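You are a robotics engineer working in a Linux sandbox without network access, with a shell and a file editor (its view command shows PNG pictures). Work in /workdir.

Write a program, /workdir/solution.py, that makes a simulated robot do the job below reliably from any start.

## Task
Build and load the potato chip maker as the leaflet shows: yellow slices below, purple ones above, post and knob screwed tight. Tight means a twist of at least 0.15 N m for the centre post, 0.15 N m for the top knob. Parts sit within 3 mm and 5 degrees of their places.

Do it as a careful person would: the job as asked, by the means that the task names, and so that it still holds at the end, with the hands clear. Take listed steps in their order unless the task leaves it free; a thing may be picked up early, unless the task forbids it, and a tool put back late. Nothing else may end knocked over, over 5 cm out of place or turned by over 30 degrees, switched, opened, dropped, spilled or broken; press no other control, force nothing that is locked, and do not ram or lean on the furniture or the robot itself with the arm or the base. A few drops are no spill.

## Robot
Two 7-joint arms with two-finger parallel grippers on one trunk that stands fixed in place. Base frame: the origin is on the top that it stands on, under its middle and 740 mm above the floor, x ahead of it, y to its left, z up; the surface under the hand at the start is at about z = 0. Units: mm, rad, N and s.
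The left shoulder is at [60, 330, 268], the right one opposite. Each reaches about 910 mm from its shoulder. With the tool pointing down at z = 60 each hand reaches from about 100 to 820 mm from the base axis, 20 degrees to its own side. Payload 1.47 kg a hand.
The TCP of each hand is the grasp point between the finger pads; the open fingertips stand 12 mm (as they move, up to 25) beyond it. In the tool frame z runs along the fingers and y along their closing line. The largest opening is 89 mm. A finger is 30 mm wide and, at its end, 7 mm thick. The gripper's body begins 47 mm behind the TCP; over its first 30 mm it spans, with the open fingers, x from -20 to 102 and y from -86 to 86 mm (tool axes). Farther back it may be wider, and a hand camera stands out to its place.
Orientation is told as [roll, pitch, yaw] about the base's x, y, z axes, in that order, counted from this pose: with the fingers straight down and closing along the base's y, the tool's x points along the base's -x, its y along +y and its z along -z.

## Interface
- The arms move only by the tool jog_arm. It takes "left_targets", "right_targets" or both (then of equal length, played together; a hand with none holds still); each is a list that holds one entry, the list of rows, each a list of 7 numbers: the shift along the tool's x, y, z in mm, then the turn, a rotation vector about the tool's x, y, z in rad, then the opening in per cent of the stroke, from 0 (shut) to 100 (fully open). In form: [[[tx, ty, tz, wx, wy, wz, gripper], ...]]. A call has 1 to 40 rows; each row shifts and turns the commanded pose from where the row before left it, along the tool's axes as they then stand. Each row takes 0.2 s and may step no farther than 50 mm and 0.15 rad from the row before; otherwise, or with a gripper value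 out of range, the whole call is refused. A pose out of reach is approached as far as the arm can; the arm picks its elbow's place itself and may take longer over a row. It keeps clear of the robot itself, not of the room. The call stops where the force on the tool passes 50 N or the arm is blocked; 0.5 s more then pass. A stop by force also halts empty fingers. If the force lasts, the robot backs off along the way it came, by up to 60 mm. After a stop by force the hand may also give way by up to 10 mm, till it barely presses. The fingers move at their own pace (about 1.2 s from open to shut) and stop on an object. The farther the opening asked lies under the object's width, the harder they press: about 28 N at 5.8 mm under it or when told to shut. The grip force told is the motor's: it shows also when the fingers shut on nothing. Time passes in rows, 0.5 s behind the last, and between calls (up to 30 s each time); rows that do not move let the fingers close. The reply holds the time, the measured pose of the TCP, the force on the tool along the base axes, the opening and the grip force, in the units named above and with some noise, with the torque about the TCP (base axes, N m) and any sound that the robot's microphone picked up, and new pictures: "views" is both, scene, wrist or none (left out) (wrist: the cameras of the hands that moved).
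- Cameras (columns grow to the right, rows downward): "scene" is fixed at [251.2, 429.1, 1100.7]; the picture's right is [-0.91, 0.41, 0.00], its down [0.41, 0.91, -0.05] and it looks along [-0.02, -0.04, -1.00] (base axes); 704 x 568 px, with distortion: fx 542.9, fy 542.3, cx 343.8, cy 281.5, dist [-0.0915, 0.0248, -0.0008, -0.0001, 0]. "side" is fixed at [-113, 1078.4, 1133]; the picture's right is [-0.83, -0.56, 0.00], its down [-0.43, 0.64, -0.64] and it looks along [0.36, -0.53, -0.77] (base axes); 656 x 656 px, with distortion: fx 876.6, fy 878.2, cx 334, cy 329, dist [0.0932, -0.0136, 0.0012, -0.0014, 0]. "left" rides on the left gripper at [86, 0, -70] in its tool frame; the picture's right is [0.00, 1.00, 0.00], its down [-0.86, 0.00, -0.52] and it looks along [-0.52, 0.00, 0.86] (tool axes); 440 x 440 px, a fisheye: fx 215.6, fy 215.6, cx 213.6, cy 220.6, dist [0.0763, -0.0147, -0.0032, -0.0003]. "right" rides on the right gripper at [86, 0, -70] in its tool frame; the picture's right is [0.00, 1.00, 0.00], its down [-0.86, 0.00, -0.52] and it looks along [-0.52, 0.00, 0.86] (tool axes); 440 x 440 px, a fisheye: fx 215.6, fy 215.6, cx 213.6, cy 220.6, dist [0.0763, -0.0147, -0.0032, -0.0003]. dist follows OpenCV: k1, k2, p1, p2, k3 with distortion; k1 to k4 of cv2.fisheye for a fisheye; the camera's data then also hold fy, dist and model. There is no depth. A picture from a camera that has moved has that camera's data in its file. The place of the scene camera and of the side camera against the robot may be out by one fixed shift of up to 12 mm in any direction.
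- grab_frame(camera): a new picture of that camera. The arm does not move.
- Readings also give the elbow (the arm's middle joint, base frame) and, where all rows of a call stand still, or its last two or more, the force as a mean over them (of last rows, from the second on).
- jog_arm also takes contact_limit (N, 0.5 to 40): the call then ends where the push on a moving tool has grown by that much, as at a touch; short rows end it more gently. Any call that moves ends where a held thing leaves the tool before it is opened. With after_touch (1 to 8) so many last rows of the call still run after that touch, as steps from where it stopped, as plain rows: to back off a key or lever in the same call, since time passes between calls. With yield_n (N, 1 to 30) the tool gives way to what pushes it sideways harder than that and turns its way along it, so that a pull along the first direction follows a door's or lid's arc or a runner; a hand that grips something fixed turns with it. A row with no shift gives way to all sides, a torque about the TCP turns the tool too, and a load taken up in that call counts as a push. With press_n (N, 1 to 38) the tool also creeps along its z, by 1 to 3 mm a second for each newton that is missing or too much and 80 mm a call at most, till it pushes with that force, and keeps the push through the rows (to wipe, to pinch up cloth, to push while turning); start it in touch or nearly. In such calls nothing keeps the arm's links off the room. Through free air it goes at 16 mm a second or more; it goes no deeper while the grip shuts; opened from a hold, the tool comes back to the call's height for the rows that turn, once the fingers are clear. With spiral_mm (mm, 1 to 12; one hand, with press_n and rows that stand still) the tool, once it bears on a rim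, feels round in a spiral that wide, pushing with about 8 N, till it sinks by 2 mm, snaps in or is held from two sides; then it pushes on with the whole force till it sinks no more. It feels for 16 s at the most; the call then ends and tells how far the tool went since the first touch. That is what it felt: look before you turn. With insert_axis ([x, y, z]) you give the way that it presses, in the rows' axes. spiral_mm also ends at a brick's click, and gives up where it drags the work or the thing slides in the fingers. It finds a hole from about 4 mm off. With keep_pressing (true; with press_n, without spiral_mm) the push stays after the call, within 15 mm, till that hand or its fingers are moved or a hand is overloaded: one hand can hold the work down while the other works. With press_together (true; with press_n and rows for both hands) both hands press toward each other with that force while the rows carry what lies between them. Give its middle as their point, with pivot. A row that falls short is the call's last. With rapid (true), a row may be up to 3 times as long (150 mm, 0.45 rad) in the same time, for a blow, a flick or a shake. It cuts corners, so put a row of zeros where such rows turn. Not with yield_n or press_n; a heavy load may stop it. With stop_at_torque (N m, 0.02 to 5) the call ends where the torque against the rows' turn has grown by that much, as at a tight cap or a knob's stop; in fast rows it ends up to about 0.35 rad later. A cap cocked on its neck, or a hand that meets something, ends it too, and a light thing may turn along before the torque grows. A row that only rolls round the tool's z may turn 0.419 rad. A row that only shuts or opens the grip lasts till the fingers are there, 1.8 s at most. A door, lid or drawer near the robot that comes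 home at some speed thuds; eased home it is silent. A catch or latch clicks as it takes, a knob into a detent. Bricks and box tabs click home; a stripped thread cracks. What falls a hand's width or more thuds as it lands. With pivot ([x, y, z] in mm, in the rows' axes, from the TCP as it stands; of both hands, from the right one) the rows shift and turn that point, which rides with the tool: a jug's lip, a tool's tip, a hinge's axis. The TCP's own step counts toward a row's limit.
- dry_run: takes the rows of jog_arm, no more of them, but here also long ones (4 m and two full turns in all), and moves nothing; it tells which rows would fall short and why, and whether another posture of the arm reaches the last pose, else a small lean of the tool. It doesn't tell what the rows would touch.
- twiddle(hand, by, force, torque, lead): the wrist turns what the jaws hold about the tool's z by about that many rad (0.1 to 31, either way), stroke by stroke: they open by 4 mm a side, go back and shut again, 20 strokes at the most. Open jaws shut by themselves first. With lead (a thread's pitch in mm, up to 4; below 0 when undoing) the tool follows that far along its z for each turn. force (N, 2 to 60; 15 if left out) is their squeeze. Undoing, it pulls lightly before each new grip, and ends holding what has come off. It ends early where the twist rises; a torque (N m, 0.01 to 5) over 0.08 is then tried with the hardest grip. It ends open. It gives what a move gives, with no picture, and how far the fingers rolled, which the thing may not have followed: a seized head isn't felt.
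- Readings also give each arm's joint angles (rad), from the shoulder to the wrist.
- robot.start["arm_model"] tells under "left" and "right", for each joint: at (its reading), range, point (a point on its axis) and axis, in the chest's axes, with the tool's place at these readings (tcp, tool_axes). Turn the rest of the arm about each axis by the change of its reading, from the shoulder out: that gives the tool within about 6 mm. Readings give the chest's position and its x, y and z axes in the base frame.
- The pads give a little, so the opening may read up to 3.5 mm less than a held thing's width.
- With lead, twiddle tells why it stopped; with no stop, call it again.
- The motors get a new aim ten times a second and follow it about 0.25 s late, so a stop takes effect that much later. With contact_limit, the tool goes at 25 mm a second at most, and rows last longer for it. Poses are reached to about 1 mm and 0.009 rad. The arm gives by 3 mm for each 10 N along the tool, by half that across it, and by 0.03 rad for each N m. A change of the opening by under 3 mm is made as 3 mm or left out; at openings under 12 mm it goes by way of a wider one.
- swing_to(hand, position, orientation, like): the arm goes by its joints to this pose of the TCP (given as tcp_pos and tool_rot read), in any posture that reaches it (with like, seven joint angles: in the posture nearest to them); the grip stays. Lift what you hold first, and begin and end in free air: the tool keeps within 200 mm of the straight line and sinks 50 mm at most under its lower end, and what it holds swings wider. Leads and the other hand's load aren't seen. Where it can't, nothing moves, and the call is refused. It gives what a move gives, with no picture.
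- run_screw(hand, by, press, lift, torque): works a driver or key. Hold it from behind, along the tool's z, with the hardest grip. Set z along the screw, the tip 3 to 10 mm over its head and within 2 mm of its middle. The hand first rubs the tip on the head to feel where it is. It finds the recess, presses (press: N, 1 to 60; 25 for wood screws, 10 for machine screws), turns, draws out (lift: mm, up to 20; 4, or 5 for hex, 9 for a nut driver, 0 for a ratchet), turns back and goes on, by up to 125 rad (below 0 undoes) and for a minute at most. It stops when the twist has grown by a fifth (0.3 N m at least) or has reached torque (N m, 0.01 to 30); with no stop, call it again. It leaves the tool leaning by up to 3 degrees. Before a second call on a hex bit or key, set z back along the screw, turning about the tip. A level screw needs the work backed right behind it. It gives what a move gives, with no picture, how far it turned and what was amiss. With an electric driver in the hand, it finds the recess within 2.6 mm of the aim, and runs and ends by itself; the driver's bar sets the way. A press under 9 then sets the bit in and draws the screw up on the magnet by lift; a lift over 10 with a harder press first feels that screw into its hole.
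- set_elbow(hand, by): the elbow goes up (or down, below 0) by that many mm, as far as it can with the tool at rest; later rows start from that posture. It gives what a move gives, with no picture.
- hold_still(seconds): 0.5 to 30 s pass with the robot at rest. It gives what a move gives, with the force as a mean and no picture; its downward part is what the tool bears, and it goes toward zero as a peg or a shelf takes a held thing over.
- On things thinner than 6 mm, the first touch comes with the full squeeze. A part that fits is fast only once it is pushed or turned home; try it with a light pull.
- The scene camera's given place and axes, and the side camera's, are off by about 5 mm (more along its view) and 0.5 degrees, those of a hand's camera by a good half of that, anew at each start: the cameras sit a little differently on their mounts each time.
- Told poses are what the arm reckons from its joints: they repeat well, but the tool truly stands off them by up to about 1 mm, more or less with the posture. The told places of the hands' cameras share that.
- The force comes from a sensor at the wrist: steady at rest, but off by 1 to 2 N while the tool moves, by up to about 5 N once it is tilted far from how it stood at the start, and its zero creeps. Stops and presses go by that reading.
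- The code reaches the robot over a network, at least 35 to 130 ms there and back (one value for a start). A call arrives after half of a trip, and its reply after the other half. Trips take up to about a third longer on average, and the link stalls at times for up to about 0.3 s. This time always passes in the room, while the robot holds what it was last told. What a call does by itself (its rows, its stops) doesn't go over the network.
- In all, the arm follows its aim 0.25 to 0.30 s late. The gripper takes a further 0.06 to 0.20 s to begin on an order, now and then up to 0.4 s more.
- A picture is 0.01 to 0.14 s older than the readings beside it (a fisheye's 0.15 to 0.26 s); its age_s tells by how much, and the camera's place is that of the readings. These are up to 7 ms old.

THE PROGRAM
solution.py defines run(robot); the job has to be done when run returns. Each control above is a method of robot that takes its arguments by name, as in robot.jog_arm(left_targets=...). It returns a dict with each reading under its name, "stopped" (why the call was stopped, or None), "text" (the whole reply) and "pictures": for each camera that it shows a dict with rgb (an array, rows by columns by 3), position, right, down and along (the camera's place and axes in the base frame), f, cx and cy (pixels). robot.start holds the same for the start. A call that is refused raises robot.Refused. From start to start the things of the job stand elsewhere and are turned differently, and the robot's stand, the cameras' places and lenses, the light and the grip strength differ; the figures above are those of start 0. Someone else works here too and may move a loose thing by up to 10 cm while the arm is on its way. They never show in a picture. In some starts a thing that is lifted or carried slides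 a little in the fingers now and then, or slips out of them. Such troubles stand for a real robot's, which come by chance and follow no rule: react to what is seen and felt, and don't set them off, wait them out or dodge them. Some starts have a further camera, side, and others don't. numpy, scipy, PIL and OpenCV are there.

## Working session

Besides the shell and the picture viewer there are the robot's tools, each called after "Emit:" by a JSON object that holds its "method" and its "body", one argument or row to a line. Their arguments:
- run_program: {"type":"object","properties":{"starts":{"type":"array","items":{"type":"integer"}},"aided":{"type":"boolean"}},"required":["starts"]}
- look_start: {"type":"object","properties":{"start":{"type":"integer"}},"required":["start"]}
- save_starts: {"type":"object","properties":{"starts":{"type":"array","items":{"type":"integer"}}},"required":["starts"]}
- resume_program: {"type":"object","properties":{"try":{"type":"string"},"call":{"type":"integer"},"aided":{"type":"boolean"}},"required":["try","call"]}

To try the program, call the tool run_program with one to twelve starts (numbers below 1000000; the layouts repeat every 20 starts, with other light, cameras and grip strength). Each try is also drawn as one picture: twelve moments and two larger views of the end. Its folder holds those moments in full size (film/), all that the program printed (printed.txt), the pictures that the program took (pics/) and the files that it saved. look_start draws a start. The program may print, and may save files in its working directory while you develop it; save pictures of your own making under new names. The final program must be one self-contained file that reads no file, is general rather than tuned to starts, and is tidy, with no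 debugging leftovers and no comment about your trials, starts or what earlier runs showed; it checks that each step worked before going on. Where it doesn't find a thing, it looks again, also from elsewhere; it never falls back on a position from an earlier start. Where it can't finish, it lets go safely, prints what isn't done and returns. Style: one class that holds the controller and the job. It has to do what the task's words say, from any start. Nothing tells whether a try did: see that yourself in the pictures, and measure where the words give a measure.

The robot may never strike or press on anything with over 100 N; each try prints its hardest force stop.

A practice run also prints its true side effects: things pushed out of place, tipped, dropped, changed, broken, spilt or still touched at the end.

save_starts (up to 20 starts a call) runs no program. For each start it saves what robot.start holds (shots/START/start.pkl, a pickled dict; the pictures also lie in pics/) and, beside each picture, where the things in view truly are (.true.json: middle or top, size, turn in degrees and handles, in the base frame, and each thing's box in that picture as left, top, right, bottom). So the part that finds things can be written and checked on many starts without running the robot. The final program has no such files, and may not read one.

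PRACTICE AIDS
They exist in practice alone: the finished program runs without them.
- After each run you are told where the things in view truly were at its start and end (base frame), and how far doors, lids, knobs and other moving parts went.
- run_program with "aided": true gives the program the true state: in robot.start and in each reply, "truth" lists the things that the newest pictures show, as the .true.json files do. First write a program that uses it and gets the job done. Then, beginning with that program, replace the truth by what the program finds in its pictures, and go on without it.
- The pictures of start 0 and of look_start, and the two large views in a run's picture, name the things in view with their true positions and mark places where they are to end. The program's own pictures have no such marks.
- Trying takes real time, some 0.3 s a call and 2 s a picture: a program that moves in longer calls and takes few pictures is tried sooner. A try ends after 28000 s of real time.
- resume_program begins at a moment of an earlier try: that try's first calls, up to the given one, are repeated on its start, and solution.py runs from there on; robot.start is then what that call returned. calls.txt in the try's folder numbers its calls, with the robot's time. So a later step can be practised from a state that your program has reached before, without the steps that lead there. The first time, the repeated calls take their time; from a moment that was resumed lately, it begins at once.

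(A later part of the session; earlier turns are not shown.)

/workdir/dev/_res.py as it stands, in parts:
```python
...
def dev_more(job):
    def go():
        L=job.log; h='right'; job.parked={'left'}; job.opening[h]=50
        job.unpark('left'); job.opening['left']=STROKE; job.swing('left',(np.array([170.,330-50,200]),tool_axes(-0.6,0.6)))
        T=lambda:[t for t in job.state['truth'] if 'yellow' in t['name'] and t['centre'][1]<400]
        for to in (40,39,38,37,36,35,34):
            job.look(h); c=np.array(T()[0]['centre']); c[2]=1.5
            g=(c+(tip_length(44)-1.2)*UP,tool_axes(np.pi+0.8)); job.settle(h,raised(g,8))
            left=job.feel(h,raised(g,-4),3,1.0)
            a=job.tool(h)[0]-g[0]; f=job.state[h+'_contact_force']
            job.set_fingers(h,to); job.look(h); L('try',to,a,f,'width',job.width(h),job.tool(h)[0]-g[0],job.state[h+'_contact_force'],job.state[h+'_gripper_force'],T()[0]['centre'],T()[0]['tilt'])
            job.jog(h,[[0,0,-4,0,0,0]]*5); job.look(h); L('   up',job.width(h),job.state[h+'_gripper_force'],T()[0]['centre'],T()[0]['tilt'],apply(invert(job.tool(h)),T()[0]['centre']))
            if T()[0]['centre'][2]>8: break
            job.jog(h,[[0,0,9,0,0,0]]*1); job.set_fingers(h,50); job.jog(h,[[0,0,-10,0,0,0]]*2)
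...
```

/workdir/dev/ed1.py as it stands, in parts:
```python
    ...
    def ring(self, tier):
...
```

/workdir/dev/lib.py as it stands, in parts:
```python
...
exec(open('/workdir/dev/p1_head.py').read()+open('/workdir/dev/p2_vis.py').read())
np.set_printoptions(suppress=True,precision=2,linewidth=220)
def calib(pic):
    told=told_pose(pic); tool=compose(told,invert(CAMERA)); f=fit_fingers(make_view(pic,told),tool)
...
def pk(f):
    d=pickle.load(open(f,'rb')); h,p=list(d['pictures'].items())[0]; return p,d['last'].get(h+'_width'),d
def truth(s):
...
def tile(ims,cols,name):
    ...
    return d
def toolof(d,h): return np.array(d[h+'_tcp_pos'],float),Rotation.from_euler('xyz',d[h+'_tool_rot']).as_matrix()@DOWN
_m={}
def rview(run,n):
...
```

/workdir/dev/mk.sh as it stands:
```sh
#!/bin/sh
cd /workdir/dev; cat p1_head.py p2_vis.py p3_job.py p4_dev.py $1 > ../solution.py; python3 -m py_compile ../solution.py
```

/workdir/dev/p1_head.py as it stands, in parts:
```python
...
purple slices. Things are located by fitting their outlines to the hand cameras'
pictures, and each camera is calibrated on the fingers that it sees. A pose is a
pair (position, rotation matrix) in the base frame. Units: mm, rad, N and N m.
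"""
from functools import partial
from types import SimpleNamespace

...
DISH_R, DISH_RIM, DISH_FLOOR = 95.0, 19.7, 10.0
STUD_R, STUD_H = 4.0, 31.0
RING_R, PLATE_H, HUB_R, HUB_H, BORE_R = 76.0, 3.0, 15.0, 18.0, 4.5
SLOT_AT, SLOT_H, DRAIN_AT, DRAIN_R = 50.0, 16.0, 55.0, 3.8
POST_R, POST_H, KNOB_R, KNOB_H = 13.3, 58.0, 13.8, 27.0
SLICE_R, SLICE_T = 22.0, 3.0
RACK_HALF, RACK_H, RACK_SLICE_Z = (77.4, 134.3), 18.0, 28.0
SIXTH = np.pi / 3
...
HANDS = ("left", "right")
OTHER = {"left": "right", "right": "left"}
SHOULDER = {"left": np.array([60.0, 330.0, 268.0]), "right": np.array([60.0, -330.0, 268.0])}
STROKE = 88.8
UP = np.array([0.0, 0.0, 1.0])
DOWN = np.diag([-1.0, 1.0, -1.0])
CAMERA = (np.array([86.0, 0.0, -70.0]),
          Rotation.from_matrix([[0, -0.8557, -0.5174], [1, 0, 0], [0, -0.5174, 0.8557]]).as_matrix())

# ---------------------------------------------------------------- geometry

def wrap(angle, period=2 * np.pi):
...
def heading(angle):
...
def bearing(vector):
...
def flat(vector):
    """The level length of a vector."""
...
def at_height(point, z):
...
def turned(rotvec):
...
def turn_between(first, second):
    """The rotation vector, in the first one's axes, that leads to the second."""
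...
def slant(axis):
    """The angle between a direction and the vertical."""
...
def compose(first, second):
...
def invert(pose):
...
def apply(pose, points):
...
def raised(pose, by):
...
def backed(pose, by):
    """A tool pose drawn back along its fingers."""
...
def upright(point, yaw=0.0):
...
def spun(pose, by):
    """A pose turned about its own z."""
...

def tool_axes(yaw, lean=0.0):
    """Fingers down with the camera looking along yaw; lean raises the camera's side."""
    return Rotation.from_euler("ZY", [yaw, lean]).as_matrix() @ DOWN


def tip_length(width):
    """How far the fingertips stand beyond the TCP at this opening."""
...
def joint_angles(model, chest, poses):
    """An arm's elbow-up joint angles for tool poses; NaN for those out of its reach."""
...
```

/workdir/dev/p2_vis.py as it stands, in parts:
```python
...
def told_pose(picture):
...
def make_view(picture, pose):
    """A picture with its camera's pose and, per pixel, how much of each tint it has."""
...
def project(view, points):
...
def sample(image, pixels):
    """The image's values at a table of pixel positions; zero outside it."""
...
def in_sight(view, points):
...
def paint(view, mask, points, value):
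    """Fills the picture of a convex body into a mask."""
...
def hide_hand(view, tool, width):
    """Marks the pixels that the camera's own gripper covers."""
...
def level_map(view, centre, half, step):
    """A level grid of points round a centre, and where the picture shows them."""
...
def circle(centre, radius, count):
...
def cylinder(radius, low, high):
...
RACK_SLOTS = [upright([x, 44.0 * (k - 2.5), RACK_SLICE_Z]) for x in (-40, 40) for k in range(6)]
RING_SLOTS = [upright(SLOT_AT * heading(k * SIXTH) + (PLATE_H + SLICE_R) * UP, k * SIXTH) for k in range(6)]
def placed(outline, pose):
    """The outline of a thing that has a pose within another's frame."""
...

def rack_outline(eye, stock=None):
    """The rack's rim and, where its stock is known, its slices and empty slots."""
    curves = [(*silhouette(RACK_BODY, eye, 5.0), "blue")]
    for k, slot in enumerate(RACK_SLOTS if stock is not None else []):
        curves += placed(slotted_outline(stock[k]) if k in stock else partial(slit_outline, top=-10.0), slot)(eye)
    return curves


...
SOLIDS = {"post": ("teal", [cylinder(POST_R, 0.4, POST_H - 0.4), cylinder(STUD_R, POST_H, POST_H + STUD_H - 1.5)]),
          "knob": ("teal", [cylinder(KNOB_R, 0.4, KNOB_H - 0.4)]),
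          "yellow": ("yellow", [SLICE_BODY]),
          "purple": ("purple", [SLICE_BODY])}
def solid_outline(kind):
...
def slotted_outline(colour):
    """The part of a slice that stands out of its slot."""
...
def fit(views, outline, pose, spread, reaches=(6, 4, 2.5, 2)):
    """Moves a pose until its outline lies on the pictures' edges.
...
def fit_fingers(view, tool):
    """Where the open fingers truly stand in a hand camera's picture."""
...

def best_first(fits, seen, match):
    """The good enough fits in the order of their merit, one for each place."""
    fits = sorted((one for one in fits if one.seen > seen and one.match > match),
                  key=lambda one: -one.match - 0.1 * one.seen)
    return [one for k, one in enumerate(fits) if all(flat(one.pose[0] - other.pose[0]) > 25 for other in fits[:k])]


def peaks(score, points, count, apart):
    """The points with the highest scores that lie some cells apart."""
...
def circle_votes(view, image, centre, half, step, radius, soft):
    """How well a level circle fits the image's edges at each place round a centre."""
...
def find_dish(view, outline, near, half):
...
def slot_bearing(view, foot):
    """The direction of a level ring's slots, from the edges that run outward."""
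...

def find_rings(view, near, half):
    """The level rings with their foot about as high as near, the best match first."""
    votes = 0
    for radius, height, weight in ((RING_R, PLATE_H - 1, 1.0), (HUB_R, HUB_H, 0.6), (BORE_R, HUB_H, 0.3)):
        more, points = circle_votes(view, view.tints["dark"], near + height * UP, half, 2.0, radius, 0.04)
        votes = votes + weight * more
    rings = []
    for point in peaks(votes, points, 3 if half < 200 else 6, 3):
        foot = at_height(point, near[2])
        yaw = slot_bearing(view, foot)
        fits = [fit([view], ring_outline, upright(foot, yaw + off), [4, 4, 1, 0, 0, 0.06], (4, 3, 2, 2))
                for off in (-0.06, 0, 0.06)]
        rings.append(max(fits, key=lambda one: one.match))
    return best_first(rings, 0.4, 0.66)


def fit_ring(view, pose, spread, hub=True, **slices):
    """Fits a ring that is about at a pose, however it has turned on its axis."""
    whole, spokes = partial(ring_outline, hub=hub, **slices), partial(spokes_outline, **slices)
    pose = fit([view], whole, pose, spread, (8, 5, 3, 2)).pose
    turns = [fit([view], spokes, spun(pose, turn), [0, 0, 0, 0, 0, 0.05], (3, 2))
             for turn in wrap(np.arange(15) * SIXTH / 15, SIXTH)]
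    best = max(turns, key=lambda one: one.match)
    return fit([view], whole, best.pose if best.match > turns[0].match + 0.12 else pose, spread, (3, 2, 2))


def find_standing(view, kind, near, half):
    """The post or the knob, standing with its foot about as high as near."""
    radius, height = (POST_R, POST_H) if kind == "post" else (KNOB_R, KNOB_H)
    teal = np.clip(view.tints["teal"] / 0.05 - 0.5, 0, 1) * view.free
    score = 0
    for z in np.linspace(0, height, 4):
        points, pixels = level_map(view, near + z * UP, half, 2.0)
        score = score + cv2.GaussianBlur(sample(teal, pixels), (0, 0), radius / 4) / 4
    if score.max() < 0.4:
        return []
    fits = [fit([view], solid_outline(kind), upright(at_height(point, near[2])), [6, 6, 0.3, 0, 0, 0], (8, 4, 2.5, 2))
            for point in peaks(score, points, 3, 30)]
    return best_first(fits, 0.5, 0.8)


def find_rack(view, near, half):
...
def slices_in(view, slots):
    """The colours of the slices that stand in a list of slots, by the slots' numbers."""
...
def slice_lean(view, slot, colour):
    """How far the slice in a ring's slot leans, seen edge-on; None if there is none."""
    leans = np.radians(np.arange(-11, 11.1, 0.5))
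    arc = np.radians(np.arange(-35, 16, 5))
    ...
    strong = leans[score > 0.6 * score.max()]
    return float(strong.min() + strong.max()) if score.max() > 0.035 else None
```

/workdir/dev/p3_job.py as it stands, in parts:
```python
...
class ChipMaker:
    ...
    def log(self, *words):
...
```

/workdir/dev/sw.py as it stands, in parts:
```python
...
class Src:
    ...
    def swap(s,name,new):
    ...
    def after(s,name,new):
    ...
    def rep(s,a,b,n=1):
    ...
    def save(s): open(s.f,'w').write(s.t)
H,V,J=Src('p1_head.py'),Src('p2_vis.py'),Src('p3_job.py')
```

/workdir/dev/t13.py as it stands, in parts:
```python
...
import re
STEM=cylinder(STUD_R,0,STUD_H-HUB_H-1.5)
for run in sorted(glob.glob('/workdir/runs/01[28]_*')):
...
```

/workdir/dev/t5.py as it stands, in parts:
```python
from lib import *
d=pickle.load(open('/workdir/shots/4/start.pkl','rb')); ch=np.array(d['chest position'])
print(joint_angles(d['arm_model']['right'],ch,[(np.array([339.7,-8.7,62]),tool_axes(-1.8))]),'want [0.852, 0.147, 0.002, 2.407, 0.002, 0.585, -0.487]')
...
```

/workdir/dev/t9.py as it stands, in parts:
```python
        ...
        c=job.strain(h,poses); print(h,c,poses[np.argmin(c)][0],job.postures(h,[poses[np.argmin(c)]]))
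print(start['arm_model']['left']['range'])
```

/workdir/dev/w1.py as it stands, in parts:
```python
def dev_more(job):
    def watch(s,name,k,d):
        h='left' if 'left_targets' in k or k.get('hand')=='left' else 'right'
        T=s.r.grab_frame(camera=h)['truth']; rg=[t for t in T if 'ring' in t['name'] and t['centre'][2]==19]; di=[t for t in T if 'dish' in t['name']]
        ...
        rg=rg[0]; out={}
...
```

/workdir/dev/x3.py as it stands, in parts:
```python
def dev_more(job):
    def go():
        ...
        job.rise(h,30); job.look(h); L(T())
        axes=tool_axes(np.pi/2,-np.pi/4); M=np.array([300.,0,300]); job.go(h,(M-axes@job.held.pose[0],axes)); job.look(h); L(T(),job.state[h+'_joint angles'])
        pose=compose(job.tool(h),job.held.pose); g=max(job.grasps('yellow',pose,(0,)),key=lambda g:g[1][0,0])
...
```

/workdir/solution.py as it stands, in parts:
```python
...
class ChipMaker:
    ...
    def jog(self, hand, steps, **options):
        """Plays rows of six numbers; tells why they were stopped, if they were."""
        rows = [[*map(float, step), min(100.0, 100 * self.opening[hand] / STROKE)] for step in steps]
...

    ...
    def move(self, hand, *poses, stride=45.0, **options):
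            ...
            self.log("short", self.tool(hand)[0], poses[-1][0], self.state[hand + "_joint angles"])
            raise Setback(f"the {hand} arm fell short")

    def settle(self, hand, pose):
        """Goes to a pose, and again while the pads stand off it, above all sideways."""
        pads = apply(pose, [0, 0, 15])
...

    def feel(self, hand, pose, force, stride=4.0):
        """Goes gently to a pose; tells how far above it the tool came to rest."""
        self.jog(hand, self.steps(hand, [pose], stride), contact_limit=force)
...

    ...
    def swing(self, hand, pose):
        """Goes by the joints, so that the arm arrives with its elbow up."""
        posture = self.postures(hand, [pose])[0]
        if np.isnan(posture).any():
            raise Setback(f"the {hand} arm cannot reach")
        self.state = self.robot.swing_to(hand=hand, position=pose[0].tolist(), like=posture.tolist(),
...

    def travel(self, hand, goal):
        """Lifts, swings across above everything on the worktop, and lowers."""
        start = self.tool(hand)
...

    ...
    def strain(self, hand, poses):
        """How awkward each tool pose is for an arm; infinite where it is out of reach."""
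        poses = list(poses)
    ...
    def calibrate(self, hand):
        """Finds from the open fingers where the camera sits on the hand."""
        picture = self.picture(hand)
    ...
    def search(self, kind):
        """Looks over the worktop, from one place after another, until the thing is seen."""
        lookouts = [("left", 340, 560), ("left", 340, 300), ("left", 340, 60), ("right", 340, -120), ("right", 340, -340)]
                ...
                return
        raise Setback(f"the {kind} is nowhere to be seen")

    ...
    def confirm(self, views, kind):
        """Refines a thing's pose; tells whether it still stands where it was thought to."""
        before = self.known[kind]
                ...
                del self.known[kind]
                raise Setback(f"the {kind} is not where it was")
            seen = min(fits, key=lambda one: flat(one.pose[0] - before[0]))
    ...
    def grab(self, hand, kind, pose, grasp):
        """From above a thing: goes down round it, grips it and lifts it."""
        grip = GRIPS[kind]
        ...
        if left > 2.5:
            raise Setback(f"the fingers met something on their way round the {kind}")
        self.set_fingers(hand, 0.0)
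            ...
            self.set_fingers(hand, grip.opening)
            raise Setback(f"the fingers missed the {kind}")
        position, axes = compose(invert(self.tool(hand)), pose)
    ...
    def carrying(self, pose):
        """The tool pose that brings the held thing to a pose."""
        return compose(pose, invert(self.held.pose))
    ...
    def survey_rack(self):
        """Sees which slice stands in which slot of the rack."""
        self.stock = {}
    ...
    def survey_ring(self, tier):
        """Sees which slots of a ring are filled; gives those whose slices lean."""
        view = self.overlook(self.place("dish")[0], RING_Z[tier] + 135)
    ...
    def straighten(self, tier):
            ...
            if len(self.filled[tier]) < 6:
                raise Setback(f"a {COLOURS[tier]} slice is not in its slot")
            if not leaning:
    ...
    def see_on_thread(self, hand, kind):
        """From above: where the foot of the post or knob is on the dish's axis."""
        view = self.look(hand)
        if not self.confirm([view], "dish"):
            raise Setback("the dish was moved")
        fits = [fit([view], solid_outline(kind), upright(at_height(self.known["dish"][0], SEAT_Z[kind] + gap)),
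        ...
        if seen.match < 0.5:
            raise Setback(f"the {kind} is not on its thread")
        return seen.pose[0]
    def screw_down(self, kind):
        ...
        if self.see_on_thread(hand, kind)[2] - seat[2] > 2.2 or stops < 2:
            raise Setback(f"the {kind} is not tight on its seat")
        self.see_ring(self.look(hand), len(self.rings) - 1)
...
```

```bash
cd /workdir/dev; cat > strokes.py <<'E'
import re,glob,sys
for run in sorted(glob.glob(f'/workdir/runs/{sys.argv[1]}_*')):
    L=open(run+'/log.txt').read(); out=[]
    for part in re.split(r'STEP ',L):
        if part.startswith('screw_down'):
            r=[float(x) for x in re.findall(r'stroke (-?[\d.]+)',part)]
            out.append('%s %.1f n%d last %s stands %s'%(part.split()[1],sum(r),len(r),r[-3:],[round(float(x.split()[2]),1) for x in re.findall(r'stands \[(.*?)\]',part)]))
    print(run.split('/')[-1],*out,sep=' | ')
E
python3 strokes.py 018; grep -B3 -A12 "slipped" ../runs/018_start36/log.txt | cut -c1-200;  grep -B6 -A12 "did not go" ../runs/018_start40/log.txt | cut -c1-200; grep -h -B2 "righting 0 5" ../runs/018_start{36,58}/log.txt | cut -c1-250
```

```text
018_start31
018_start33 | post 19.0 n8 last [3.15, 0.09, 0.01] stands [36.6, 29.3] | knob 38.0 n14 last [3.14, 0.1, 0.12] stands [110.9, 105.1]
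018_start34 | post 19.0 n8 last [1.98, 1.25, 0.02] stands [36.7, 28.1] | knob 38.0 n15 last [1.98, 1.73, 0.02] stands [111.1, 104.3]
018_start36 | post 19.0 n8 last [1.97, 1.26, 0.02] stands [34.8, 28.4] | knob 38.0 n16 last [1.98, 0.93, 0.03] stands [109.0, 102.8]
018_start39 | post 19.0 n8 last [1.97, 1.3, 0.04] stands [36.8, 28.4] | knob 37.9 n14 last [3.14, 0.05, 0.07] stands [110.7, 103.9]
018_start40 | post 18.9 n8 last [3.15, 0.02, 0.04] stands [37.5, 29.5] | knob 38.0 n14 last [3.14, 0.18, 0.08] stands [110.8, 104.9]
018_start41 | post 19.0 n8 last [3.14, 0.09, 0.01] stands [36.5, 27.9] | knob 37.8 n15 last [1.98, 0.43, 0.03] stands [109.6, 103.9]
018_start44
018_start45 | post 19.0 n8 last [1.98, 1.23, 0.01] stands [36.7, 29.1] | knob 38.0 n15 last [1.98, 1.7, 0.03] stands [111.2, 105.2]
018_start47 | post 18.9 n8 last [1.98, 1.23, 0.01] stands [37.0, 28.4] | knob 38.0 n15 last [1.98, 1.74, 0.04] stands [110.7, 104.7]
018_start48 | post 19.2 n8 last [3.14, 0.35, 0.01] stands [35.3, 28.6] | knob 38.0 n14 last [3.14, 0.16, 0.11] stands [111.9, 104.0]
018_start58 | post 19.0 n9 last [1.98, 0.46, 0.03] stands [36.7, 29.1] | knob 38.0 n14 last [3.13, 0.08, 0.14] stands [111.0, 104.1]
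[109 153.8] grab yellow left miss [ 0.2  0.3 -0.4] [-0.819, -0.372, -0.082, 2.981, -0.061, 0.539, 0.887]
[110 155.4] width 2.5 24.9 [0.3, -0.2, 0.5]
[111 156.6]   jog_arm {'stopped': 'stopped in row 3 (left hand): the held thing left the tool; the commanded pose is now the measured one'}
[111 156.6] SETBACK the yellow slipped out of the fingers
[112 157.9] STEP load 0
[116 162.9] see ring 0 [285.2 306.2  10. ] 31.7 1.0 0.79
[116 162.9] leans {0: 0.0174532925199433, 1: -0.0349065850398866, 2: -0.06981317007977318, 3: -0.017453292519943292, 4: None, 5: None}
[119 167.0] confirm rack [280.8 576.1   0.3] 98.9 1.0 1.0
[119 167.0] stock ----yypppppp
[122 171.0] confirm rack [281.1 577.4  -1.3] 99.1 0.99 0.55
[122 171.0] tints [(0.01, -0.0), (0.0, -0.0), (0.01, -0.0), (0.0, 0.0), (0.13, -0.12), (0.14, -0.14), (-0.19, 0.12), (-0.18, 0.12), (-0.13, 0.11), (-0.02, 0.1), (-0.13, 0.11), (-0.16, 0.13)]
[122 171.0] again rack [(array([280.8, 576.5,  -0.5]), 0.96, 0.86)]
[122 171.0] slice yellow [-1.  -1.4 -0.1] 1.0 0.68
[127 176.8] grab yellow left miss [-0.8  0.2 -0.5] [-0.826, -0.384, -0.066, 2.993, -0.054, 0.534, 0.894]
[128 178.4] width 2.5 24.8 [0.3, -0.3, 0.4]
[133 185.3] see ring 0 [286.  307.5  10.2] 31.9 0.51 0.82
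[475 725.2] slice purple [-2.3 -0.9 -0. ] 1.0 0.82
[477 728.6] grab purple left miss [-0.1  0.2 -0.2] [-0.997, -0.007, -0.126, 2.627, -0.007, 0.515, 0.408]
[478 730.2] width 2.3 24.5 [-0.7, -0.3, 0.3]
[483 736.4] see ring 1 [324.  310.8  85.7] 24.9 0.62 0.78
[488 741.6]   jog_arm {'stopped': "stopped in row 6 (left hand): the force on the tool changed by as much as was asked"}
[488 741.6] slice down 5 10.17 slid -2.75 [  0.2   0.  -10.2] [-0.5, -0.4, 0.1]
[488 741.6] SETBACK the slice did not go into its slot
[489 743.0] STEP load 1
[491 744.6] see ring 1 [323.4 310.8  85.8] 25.1 0.62 0.81
[494 748.9] slice down 5 -0.38 slid 12.75 [ 0.6 -0.2  0.4] [-0.6, -0.6, 0.2]
[498 755.1] see ring 1 [323.3 311.1  86.6] 24.7 1.0 0.64
[498 755.1] leans {0: -0.008726646259971646, 1: -0.02617993877991494, 2: -0.026179938779914945, 3: 0.0, 4: 0.0349065850398866, 5: -0.017453292519943292}
cpu 10
[163 225.8] see ring 0 [284.9 306.5   9.9] 31.6 1.0 0.79
[163 225.8] leans {0: 0.0, 1: -0.05235987755982989, 2: -0.06981317007977318, 3: -0.008726646259971646, 4: 0.04363323129985824, 5: 0.08726646259971647}
[163 225.8] righting 0 5
--
[160 226.8] see ring 0 [342.9 100.2  10.1] 110.2 1.0 0.77
[160 226.8] leans {0: -0.06108652381980153, 1: 0.017453292519943292, 2: 0.0349065850398866, 3: 0.05235987755982989, 4: -0.0174532925199433, 5: -0.07853981633974483}
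[160 226.8] righting 0 5
```

```bash
cd /workdir/dev; cp p3_job.py p3_v3.bak; cat > p3_job.py <<'E'


# ---------------------------------------------------------------- the job

COLOURS = ("yellow", "purple")
RING_Z = (DISH_FLOOR, DISH_FLOOR + HUB_H + POST_H)
SEAT_Z = {"post": RING_Z[0] + HUB_H, "knob": RING_Z[1] + HUB_H}
PITCH = {"post": 3.0, "knob": 1.25}
THREAD = {"post": 9.0, "knob": 7.5}
TIGHT = 0.22
KNOB_DRAG = 0.045  # how far the knob takes the upper ring along as it is tightened

TRAVEL_Z = 200.0
MEETING = np.array([300.0, 0.0, 300.0])
HOME = {"left": (np.array([270.0, 330.0, 250.0]), tool_axes(-np.pi / 2)),
        "right": (np.array([270.0, -330.0, 250.0]), tool_axes(np.pi / 2))}
LOOKOUTS = ((560, 300, 60, -120, -340), (700, 430, 180, -230, -500, -680))
ALL_ROUND = np.arange(12) * SIXTH / 2
NUDGES = [np.zeros(3), *(1.3 * heading(np.array([0, 3, 1, 4, 2, 5]) * SIXTH)), *(2.5 * heading(ALL_ROUND[1::2]))]

# How things are held from above. The fingertips go beyond the height "at" of the thing,
# where there is room for that; leans (degrees) are tried where an upright tool cannot reach.
Grip = namedtuple("Grip", "width opening at beyond room hover turns leans")
LEANS = (0, -7, 7, -14, 14, -20, 20)
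SLICE_GRIP = Grip(SLICE_T, 18.0, 0.0, -4.0, 7.0, 45.0, (0, np.pi), (0, -10, 10, -20, 20, 30, 40))
GRIPS = {"ring": Grip(2 * HUB_R, 34.5, 13.0, 5.0, 7.5, 50.0, ALL_ROUND[1::2], LEANS),
         "post": Grip(2 * POST_R, 46.0, 45.0, 12.0, 12.0, 80.0, ALL_ROUND, LEANS),
         "knob": Grip(2 * KNOB_R, 44.0, 15.0, 11.0, 11.0, 50.0, ALL_ROUND, LEANS),
         "yellow": SLICE_GRIP, "purple": SLICE_GRIP}


def grasps(kind, pose, leans=None):
    """The tool poses in which the fingers hold a thing by its top."""
    grip, found = GRIPS[kind], []
    for lean in np.radians(leans or grip.leans):
        beyond = min(grip.beyond, (grip.room - FINGER_HALF * abs(np.sin(lean))) / np.cos(lean))
        for turn in grip.turns:
            axes = tool_axes(turn, lean)
            found.append(compose(pose, (grip.at * UP + (beyond - tip_length(grip.width)) * axes[:, 2], axes)))
    return found


def side_grasps(kind, pose):
    """Ways to pick up a thing that lies: pairs of its pose, with z to its free side, and the tool's."""
    found = []
    if kind in COLOURS:
        normal = pose[1][:, 1]
        for yaw in bearing(normal) + np.arange(24) * SIXTH / 4:
            across = unit(np.cross(normal, np.cross(heading(yaw), normal)) + 1e-6 * UP)
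            for axes in (closing_along(across, lean) for lean in (0, -0.25, 0.25) if abs(across[2]) < 0.2):
                free = np.cross(across, normal)
                free *= np.copysign(1, free @ axes @ [-0.2, 0, 1])
                found.append(((pose[0], np.array([across, np.cross(free, across), free]).T),
                              backed((pose[0], axes), tip_length(2 * SLICE_R))))
    else:
        spot = apply(pose, {"post": 12.0, "knob": -5.0}[kind] * UP)
        for lean in (0, -0.25, 0.25):
            axes = closing_along(unit(np.cross(UP, pose[1][:, 2])), lean)
            found.append(((pose[0], np.array([np.cross(axes[:, 1], pose[1][:, 2]), axes[:, 1], pose[1][:, 2]]).T),
                          backed((spot, axes), tip_length(GRIPS[kind].width) - 4)))
    return found


def in_the_way(tool, opening, points):
    """How many of some points the gripper would meet on its way to a pose."""
    x, y, z = apply(invert(tool), points).T
    behind, aside = tip_length(opening) - z, np.abs(y) - opening / 2
    thickness = np.interp(behind, [12, 14, 34, 60], [8, 16, 20, 62])
    fingers = (np.abs(x) < FINGER_HALF + 1) & (behind > 0) & (aside > -3) & (aside < thickness)
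    return np.count_nonzero(fingers | (z < -45) & (np.abs(x - 41) < 66) & (np.abs(y) < 90))


class ChipMaker:
    """The controller of both arms, and the job. A step that does not work raises RuntimeError."""

    def __init__(self, robot):
        self.robot = robot
        self.state = robot.start
        self.opening = {hand: STROKE for hand in HANDS}
        self.mount = {}                 # each hand camera's pose on its tool
        self.parked = set()
        self.held = None
        self.known = {}                 # the poses of the things that were seen
        self.lost = {}                  # where things went missing
        self.stock = {}                 # the colours in the rack's slots
        self.rings = []                 # how the rings on the dish are turned
        self.filled = [set(), set()]    # the filled slots of the lower and the upper ring
        self.gaps = {}                  # how far the post and the knob have still to go on their threads
        self.tries = 0

    def log(self, *words):
        pass

    # ------------------------------------------------------------ moving

    def tool(self, hand):
        turn = Rotation.from_euler("xyz", self.state[hand + "_tool_rot"]).as_matrix()
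        return np.array(self.state[hand + "_tcp_pos"], float), turn @ DOWN

    def width(self, hand):
        return float(self.state[hand + "_width"])

    def jog(self, hand, steps, views="none", **options):
        """Plays rows of six numbers; tells why they were stopped, if they were."""
        rows = [[*map(float, step), min(100.0, 100 * float(self.opening[hand]) / STROKE)] for step in steps]
        for first in range(0, len(rows), 40):
            self.state = self.robot.jog_arm(**{hand + "_targets": [rows[first:first + 40]]}, views=views, **options)
            if self.state["stopped"]:
                break
        self.check_hold()
        return self.state["stopped"]

    def steps(self, hand, pose, stride):
        """The rows that lead straight to a pose."""
        position, axes = self.tool(hand)
        shift, turn = pose[0] - position, turn_between(axes, pose[1])
        count = int(max(np.linalg.norm(shift) / stride, np.linalg.norm(turn) / 0.145)) + 1
        return [[*shift @ axes @ turned(turn * k / count) / count, *turn / count] for k in range(count)]

    def move(self, hand, pose, stride=45.0):
        """Moves straight through free air."""
        if stopped := self.jog(hand, self.steps(hand, pose, stride)):
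            raise RuntimeError(stopped)
        if np.linalg.norm(self.tool(hand)[0] - pose[0]) > 12:
            self.log("short", self.tool(hand)[0], pose[0], self.state[hand + "_joint angles"])
            raise RuntimeError(f"the {hand} arm fell short")

    def settle(self, hand, pose):
        """Goes to a pose, and again while the pads stand off it, above all sideways."""
        for _ in range(4):
            here = self.tool(hand)
            miss = (apply(here, PADS) - apply(pose, PADS)) @ pose[1] / [0.5, 0.4, 1.0]
            if np.linalg.norm(miss) < 1 and np.linalg.norm(turn_between(here[1], pose[1])) < 0.012:
                return
            self.move(hand, pose, 20.0)

    def feel(self, hand, pose, force, stride=4.0):
        """Goes gently to a pose; tells how far above it the tool came to rest."""
        self.jog(hand, self.steps(hand, pose, stride), contact_limit=force)
        return float(self.tool(hand)[0][2] - pose[0][2])

    def lower(self, hand, pose, force, stride):
        """Like feel, but goes on straight down as long as a touch proves to be a mere graze."""
        left = self.feel(hand, pose, force, stride)
        sunk = np.inf
        while left > 2 and sunk > 1:
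            sunk = left - self.feel(hand, (at_height(self.tool(hand)[0], pose[0][2]), pose[1]), force, 1.0)
            self.log("lower", left, sunk, (self.tool(hand)[0] - pose[0]) @ pose[1])
            left -= sunk
        return left

    def rise(self, hand, by):
        self.move(hand, raised(self.tool(hand), by), 15.0)

    def set_fingers(self, hand, opening):
        self.opening[hand] = opening
        self.jog(hand, np.zeros((2, 6)))

    def postures(self, hand, poses):
        return joint_angles(self.robot.start["arm_model"][hand], np.array(self.state["chest position"], float), poses)

    def swing(self, hand, pose):
        """Goes by the joints, so that the arm arrives with its elbow up."""
        posture = self.postures(hand, [pose])[0]
        if np.isnan(posture).any():
            raise RuntimeError(f"the {hand} arm cannot reach")
        self.state = self.robot.swing_to(hand=hand, position=pose[0].tolist(), like=posture.tolist(),
                                         orientation=Rotation.from_matrix(pose[1] @ DOWN).as_euler("xyz").tolist())
        self.check_hold()
        if self.state["stopped"]:
            raise RuntimeError(self.state["stopped"])

    def travel(self, hand, goal):
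        """Lifts, swings across above everything on the worktop, and lowers."""
        start = self.tool(hand)
        if flat(goal[0] - start[0]) > 15 or np.linalg.norm(turn_between(start[1], goal[1])) > 0.2:
            if start[0][2] < TRAVEL_Z - 5:
                self.move(hand, (at_height(start[0], TRAVEL_Z), start[1]))
            self.swing(hand, (at_height(goal[0], max(goal[0][2], TRAVEL_Z)), goal[1]))
        if np.linalg.norm(goal[0] - self.tool(hand)[0]) > 3:
            self.move(hand, goal)

    def park(self, hand):
        if hand not in self.parked:
            self.travel(hand, HOME[hand])
            self.parked.add(hand)
            self.swing(hand, raised(HOME[hand], 280))

    def unpark(self, hand):
        if hand in self.parked:
            self.swing(hand, HOME[hand])
            self.parked.discard(hand)

    def go(self, hand, goal):
        """Takes a hand to a pose, with the other arm out of the way."""
        self.park(OTHER[hand])
        self.unpark(hand)
        self.travel(hand, goal)

    def strain(self, hand, poses):
        """How awkward each tool pose is for an arm; infinite where it is out of reach."""
        above = [(at_height(position, max(position[2], TRAVEL_Z)), axes) for position, axes in poses]
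        low, high = np.split(self.postures(hand, [*poses, *above]), 2)
        lean = np.array([slant(-axes[:, 2]) for _, axes in poses])
        apart = np.array([min(map(flat, apply(pose, [[0, 0, 0], [100, 0, -70]]) - SHOULDER[OTHER[hand]]))
                          for pose in poses])
        elbow_in = -298 * np.sin(high[:, 1] + 0.18) * np.sin(high[:, 0]) * (hand == "right")
        excess = [5 * (low[:, 3] - 3.0), 2 * (1.3 - high[:, 3]), 0.02 * (280 - apart), 0.05 * (elbow_in - 20)]
        limits = [apart > 150, low[:, 3] < 3.11, high[:, 3] > 0.8, low[:, 5] > 0.2, np.abs(low[:, 6]) < 2.85]
        return np.where(np.all(limits, 0), 6 * lean + 0.2 * low[:, 6] ** 2 + np.maximum(excess, 0).sum(0), np.inf)

    def easiest(self, poses, hands=HANDS, extra=lambda hand: 0):
        """The hand, and the number of the tool pose, with the least strain and extra cost."""
        costs = np.array([self.strain(hand, poses) + extra(hand) for hand in hands])
        if not np.isfinite(costs.min()):
            raise RuntimeError("the place is out of reach")
        which, index = np.unravel_index(np.argmin(costs), costs.shape)
        return hands[which], index

    # ------------------------------------------------------------ seeing

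    def picture(self, hand):
        self.jog(hand, np.zeros((1, 6)), views="wrist")
        return self.state["pictures"][hand]

    def calibrate(self, hand):
        """Finds from the open fingers where the camera sits on the hand."""
        if self.tries:
            self.travel(hand, (HOME[hand][0], tool_axes(np.pi / 2 - self.tries * np.pi / 5)))
        picture = self.picture(hand)
        told = told_pose(picture)
        fingers = fit_fingers(make_view(picture, told), self.tool(hand))
        self.log("calibrate", hand, fingers.match)
        if fingers.match < 0.85 - 0.1 * self.tries:
            raise RuntimeError(f"the {hand} camera does not show its fingers well")
        self.mount[hand] = compose(invert(fingers.pose), told)

    def look(self, hand):
        picture, tool = self.picture(hand), self.tool(hand)
        view = make_view(picture, compose(tool, self.mount[hand]))
        hide_hand(view, tool, self.width(hand))
        return view

    def overlook(self, point, hands=HANDS):
        """A view with the camera straight above a point, and the tool as high as that."""
        poses = [(point + 75 * heading(yaw), tool_axes(yaw)) for yaw in ALL_ROUND + 0.2 * self.tries]
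        hand, index = self.easiest(poses, hands, lambda one: 0.7 * (one in self.parked))
        self.opening[hand] = STROKE
        self.go(hand, poses[index])
        return self.look(hand)

    def outline(self, kind):
        if kind == "rack":
            return partial(rack_outline, stock=self.stock)
        if kind == "dish":
            return partial(dish_outline, covers=RING_Z[1:len(self.rings)])
        return ring_outline if kind == "ring" else solid_outline(kind)

    def detect(self, view, kind, near, half):
        """The things of a kind that stand on their own in a square round a point."""
        if kind == "dish":
            return find_dish(view, self.outline(kind), near, half)
        if kind == "rack":
            return find_rack(view, near, half)
        near = at_height(near, 3.0)
        fits = find_rings([view], near, half) if kind == "ring" else find_standing(view, kind, near, half)
        return [one for one in fits if "dish" in self.known and flat(one.pose[0] - self.known["dish"][0]) > DISH_R]

    def search(self, kind):
        """Looks over the worktop, from one place after another, until the thing is seen."""
        first = {"dish": 100, "rack": 400}.get(kind, -400)
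        for y in (y for row in LOOKOUTS for y in sorted(row, key=lambda y: abs(y - first))):
            hand = self.held.hand if self.held else "left" if y > 0 else "right"
            lookout = np.array([340.0, y, 240.0]), tool_axes(np.pi)
            if np.isinf(self.strain(hand, [lookout])[0]):
                lookout = lookout[0], tool_axes(np.pi / 2 * np.sign(SHOULDER[hand][1] - y))
            if np.isinf(self.strain(hand, [lookout])[0]):
                continue
            if not self.held:
                self.opening[hand] = STROKE
            self.go(hand, lookout)
            view = self.look(hand)
            for other in ("dish", "rack", "ring", "post", "knob"):
                if other not in self.known and (fits := self.detect(view, other, np.array([330.0, y, 0]), 340)):
                    self.log("search", other, [(one.pose[0].round(1), round(one.seen, 2), round(one.match, 2)) for one in fits])
                    self.known[other] = fits[0].pose
            if kind in self.known:
                return
        self.lost[kind] = np.array([330.0, first, 0])
        raise RuntimeError(f"the {kind} is nowhere to be seen")

    def place(self, kind):
        if kind not in self.known:
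            self.search(kind)
        return self.known[kind]

    def confirm(self, views, kind):
        """Refines a thing's pose; tells whether it still stands where it was thought to."""
        before = self.known.pop(kind)
        if kind in ("dish", "rack"):
            before = at_height(before[0], 0), before[1]
        spread = {"dish": [0.3, 0, 0, 0], "rack": [0.7, 0, 0, 0.03], "ring": [2, 0.004, 0.004, 0.04]}
        seen = fit(views, self.outline(kind), before, [4, 4, *spread.get(kind, [2, 0, 0, 0])], (8, 5, 3, 2))
        self.log("confirm", kind, seen.pose[0].round(1), np.degrees(bearing(seen.pose[1][:, 0])).round(1), round(seen.seen, 2), round(seen.match, 2))
        if seen.seen < 0.2 or seen.match < (0.5 if kind == "rack" else 0.6):
            fits = self.detect(views[-1], kind, before[0], 130)
            self.log("again", kind, [(one.pose[0].round(1), round(one.seen, 2), round(one.match, 2)) for one in fits])
            if not fits:
                raise RuntimeError(f"the {kind} is not where it was")
            seen = min(fits, key=lambda one: flat(one.pose[0] - before[0]))
            if kind == "rack" and seen.pose[1][:, 0] @ before[1][:, 0] < 0:
                seen.pose = spun(seen.pose, np.pi)
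        self.known[kind] = seen.pose
        return flat(seen.pose[0] - before[0]) < 8 and np.linalg.norm(turn_between(before[1], seen.pose[1])) < 0.1

    def on_axis(self, height, yaw=0.0):
        """An upright pose on the dish's axis."""
        return upright(at_height(self.place("dish")[0], height), yaw)

    def slot(self, tier, k):
        return compose(self.on_axis(RING_Z[tier], self.rings[tier]), RING_SLOTS[k])

    def see_ring(self, view):
        """Refines where the dish is, and how the uppermost ring on it is turned."""
        tier = len(self.rings) - 1
        seen = fit_ring(view, self.on_axis(RING_Z[tier], self.rings[tier]), [3, 3, 0.3, 0.002, 0.002, 0.05],
                        hub=tier >= len(self.gaps), filled=self.filled[tier], colour=COLOURS[tier])
        self.log("see ring", tier, seen.pose[0].round(1), np.degrees(bearing(seen.pose[1][:, 0])).round(1), round(seen.seen, 2), round(seen.match, 2))
        if seen.match < 0.4:
            del self.known["dish"]
            raise RuntimeError("the ring is not where it was put")
        self.known["dish"] = upright(at_height(seen.pose[0], 0))
        self.rings[tier] = bearing(seen.pose[1][:, 0])

    def survey_ring(self, tier):
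        """Sees which slots of a ring are filled; gives those whose slices lean."""
        view = self.overlook(self.on_axis(RING_Z[tier] + 135)[0])
        self.see_ring(view)
        leans = {k: slice_lean(view, self.slot(tier, k), COLOURS[tier]) for k in range(6)}
        self.log("leans", [lean and round(lean, 3) for lean in leans.values()])
        self.filled[tier] = {k for k, lean in leans.items() if lean is not None}
        return [k for k in self.filled[tier] if abs(leans[k]) > 0.05]

    def survey_rack(self):
        """Sees which slice stands in which slot of the rack."""
        self.stock = {}
        view = self.overlook(at_height(self.place("rack")[0], 220), ("left",))
        if not self.confirm([view], "rack"):
            raise RuntimeError("the rack was moved")
        self.stock = slices_in(view, [compose(self.known["rack"], slot) for slot in RACK_SLOTS])
        self.log("stock", "".join(self.stock.get(k, "-")[0] for k in range(12)))

    # ------------------------------------------------------------ holding

    def holds(self, hand, width):
        return max(width - 4.5, 0.8) < self.width(hand) < width + 2 and self.state[hand + "_gripper_force"] > 1.2

    def check_hold(self):
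        held = self.held
        if held and not self.holds(held.hand, held.width):
            self.held, self.lost[held.kind] = None, self.tool(held.hand)[0]
            raise RuntimeError(f"the {name_of(held.kind)} slipped out of the fingers")

    def take_hold(self, hand, kind, pose, width):
        """Checks that the closed fingers have a thing, and notes how it sits in them."""
        self.log("width", self.width(hand), self.state[hand + "_gripper_force"], self.state[hand + "_contact_force"])
        if not self.holds(hand, width):
            raise RuntimeError(f"the fingers missed the {name_of(kind)}")
        position, axes = compose(invert(self.tool(hand)), pose)
        self.held = SimpleNamespace(hand=hand, kind=kind, width=width, pose=(position * [1, 0, 1], axes),
                                    origin=self.held.origin if self.held else pose)

    def grab(self, hand, kind, pose, grasp):
        """From above a thing: goes down round it, grips it and lifts it."""
        self.settle(hand, raised(grasp, 30))
        if self.feel(hand, grasp, 5) > 2.5:
            raise RuntimeError(f"the fingers met something on their way round the {name_of(kind)}")
        self.log("grab", kind, hand, "miss", (self.tool(hand)[0] - grasp[0]).round(1), self.state[hand + "_joint angles"])
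        self.set_fingers(hand, 0.0)
        self.take_hold(hand, kind, pose, GRIPS[kind].width)
        self.rise(hand, 35)

    def let_go(self):
        held, self.held = self.held, None
        self.set_fingers(held.hand, max(GRIPS[held.kind].opening, held.width + 4))
        self.rise(held.hand, GRIPS[held.kind].hover + 5)

    def carrying(self, pose):
        """The tool pose that brings the held thing to a pose."""
        return compose(pose, invert(self.held.pose))

    def inspect_hold(self, view):
        """Sees whether the held part has shifted in the fingers, then masks it in the view."""
        held, tool = self.held, self.tool(self.held.hand)
        before = compose(tool, held.pose)
        if held.kind == "ring":
            seen, bodies = fit_ring(view, before, [2, 2, 3, 0.03, 0.03, 0.05]), [cylinder(RING_R + 2, 0, SLOT_H)]
        else:
            pads = compose(tool, upright(PADS))
            inner = compose(invert(pads), before)
            outline, bodies = placed(solid_outline(held.kind), inner), SOLIDS[held.kind][1]
            seen = best(fit([view], outline, raised(pads, -drop), [2, 0.2, 2, 0.01, 0.05, 0], (8, 5, 3, 2))
                        for drop in (0, 6, 12))
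            seen.pose = compose(seen.pose, inner)
        gripped = GRIPS[held.kind].at * UP
        shift, turn = apply(seen.pose, gripped) - apply(before, gripped), turn_between(before[1], seen.pose[1])
        self.log("in hand", held.kind, (shift @ tool[1]).round(1), np.degrees(before[1] @ turn @ tool[1]).round(1), round(seen.seen, 2), round(seen.match, 2))
        if seen.match > 0.55:
            shifted = np.linalg.norm(shift) > 2.5 or flat(turn) > 0.06
            held.pose = compose(invert(tool), seen.pose) if shifted else spun(held.pose, turn[2])
        for body in bodies:
            paint(view, view.free, apply(compose(tool, held.pose), body), 0)

    def take(self, kind, goal):
        """Picks up a standing part in a way that can bring it to a goal."""
        grip, pose = GRIPS[kind], self.place(kind)

        def arrival(hand):
            costs = self.strain(hand, grasps(kind, goal)).reshape(len(grip.leans), -1)
            return np.repeat(costs.min(1), len(grip.turns))

        hand, index = self.easiest(grasps(kind, pose), extra=arrival)
        self.opening[hand] = grip.opening
        views = []
        if kind != "ring":
            asides = [raised(grasps(kind, spun(pose, turn))[index], 110) for turn in (-1.5, 1.5, -0.7, 0.7, 0)]
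            self.go(hand, asides[self.easiest(asides, (hand,), lambda _: [0, 0, 3, 3, 9])[1]])
            views.append(self.look(hand))
        self.go(hand, raised(grasps(kind, pose)[index], grip.hover))
        if not self.confirm(views + [self.look(hand)], kind):
            raise RuntimeError(f"the {kind} was moved")
        pose = self.known.pop(kind)
        self.grab(hand, kind, pose, grasps(kind, pose)[index])

    def take_slice(self, colour):
        """Takes the next slice from the rack, or strikes it off the stock if it is not in its slot."""
        hand, rack = "left", self.place("rack")
        k = max((k for k in self.stock if self.stock[k] == colour), key=lambda k: compose(rack, RACK_SLOTS[k])[0][0])
        pose = compose(rack, RACK_SLOTS[k])
        _, index = self.easiest(grasps(colour, pose), (hand,))
        aside = compose(pose, upright([0, 50 * np.sign(pose[1][0, 1]), 35]))
        self.opening[hand] = SLICE_GRIP.opening
        self.go(hand, grasps(colour, aside)[index])
        view = self.look(hand)
        if not self.confirm([view], "rack"):
            raise RuntimeError("the rack was moved")
        pose = compose(self.known["rack"], RACK_SLOTS[k])
        seen = fit([view], slotted_outline(colour), pose, [2, 1, 0.3, 0.01, 0, 0.02], (6, 4, 3, 2))
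        self.log("slice", colour, compose(invert(pose), seen.pose)[0].round(1), round(seen.seen, 2), round(seen.match, 2))
        del self.stock[k]
        if seen.match > 0.5:
            pose = at_height(seen.pose[0], RACK_SLICE_Z), pose[1]
            self.grab(hand, colour, pose, grasps(colour, pose)[index])

    def put_back(self):
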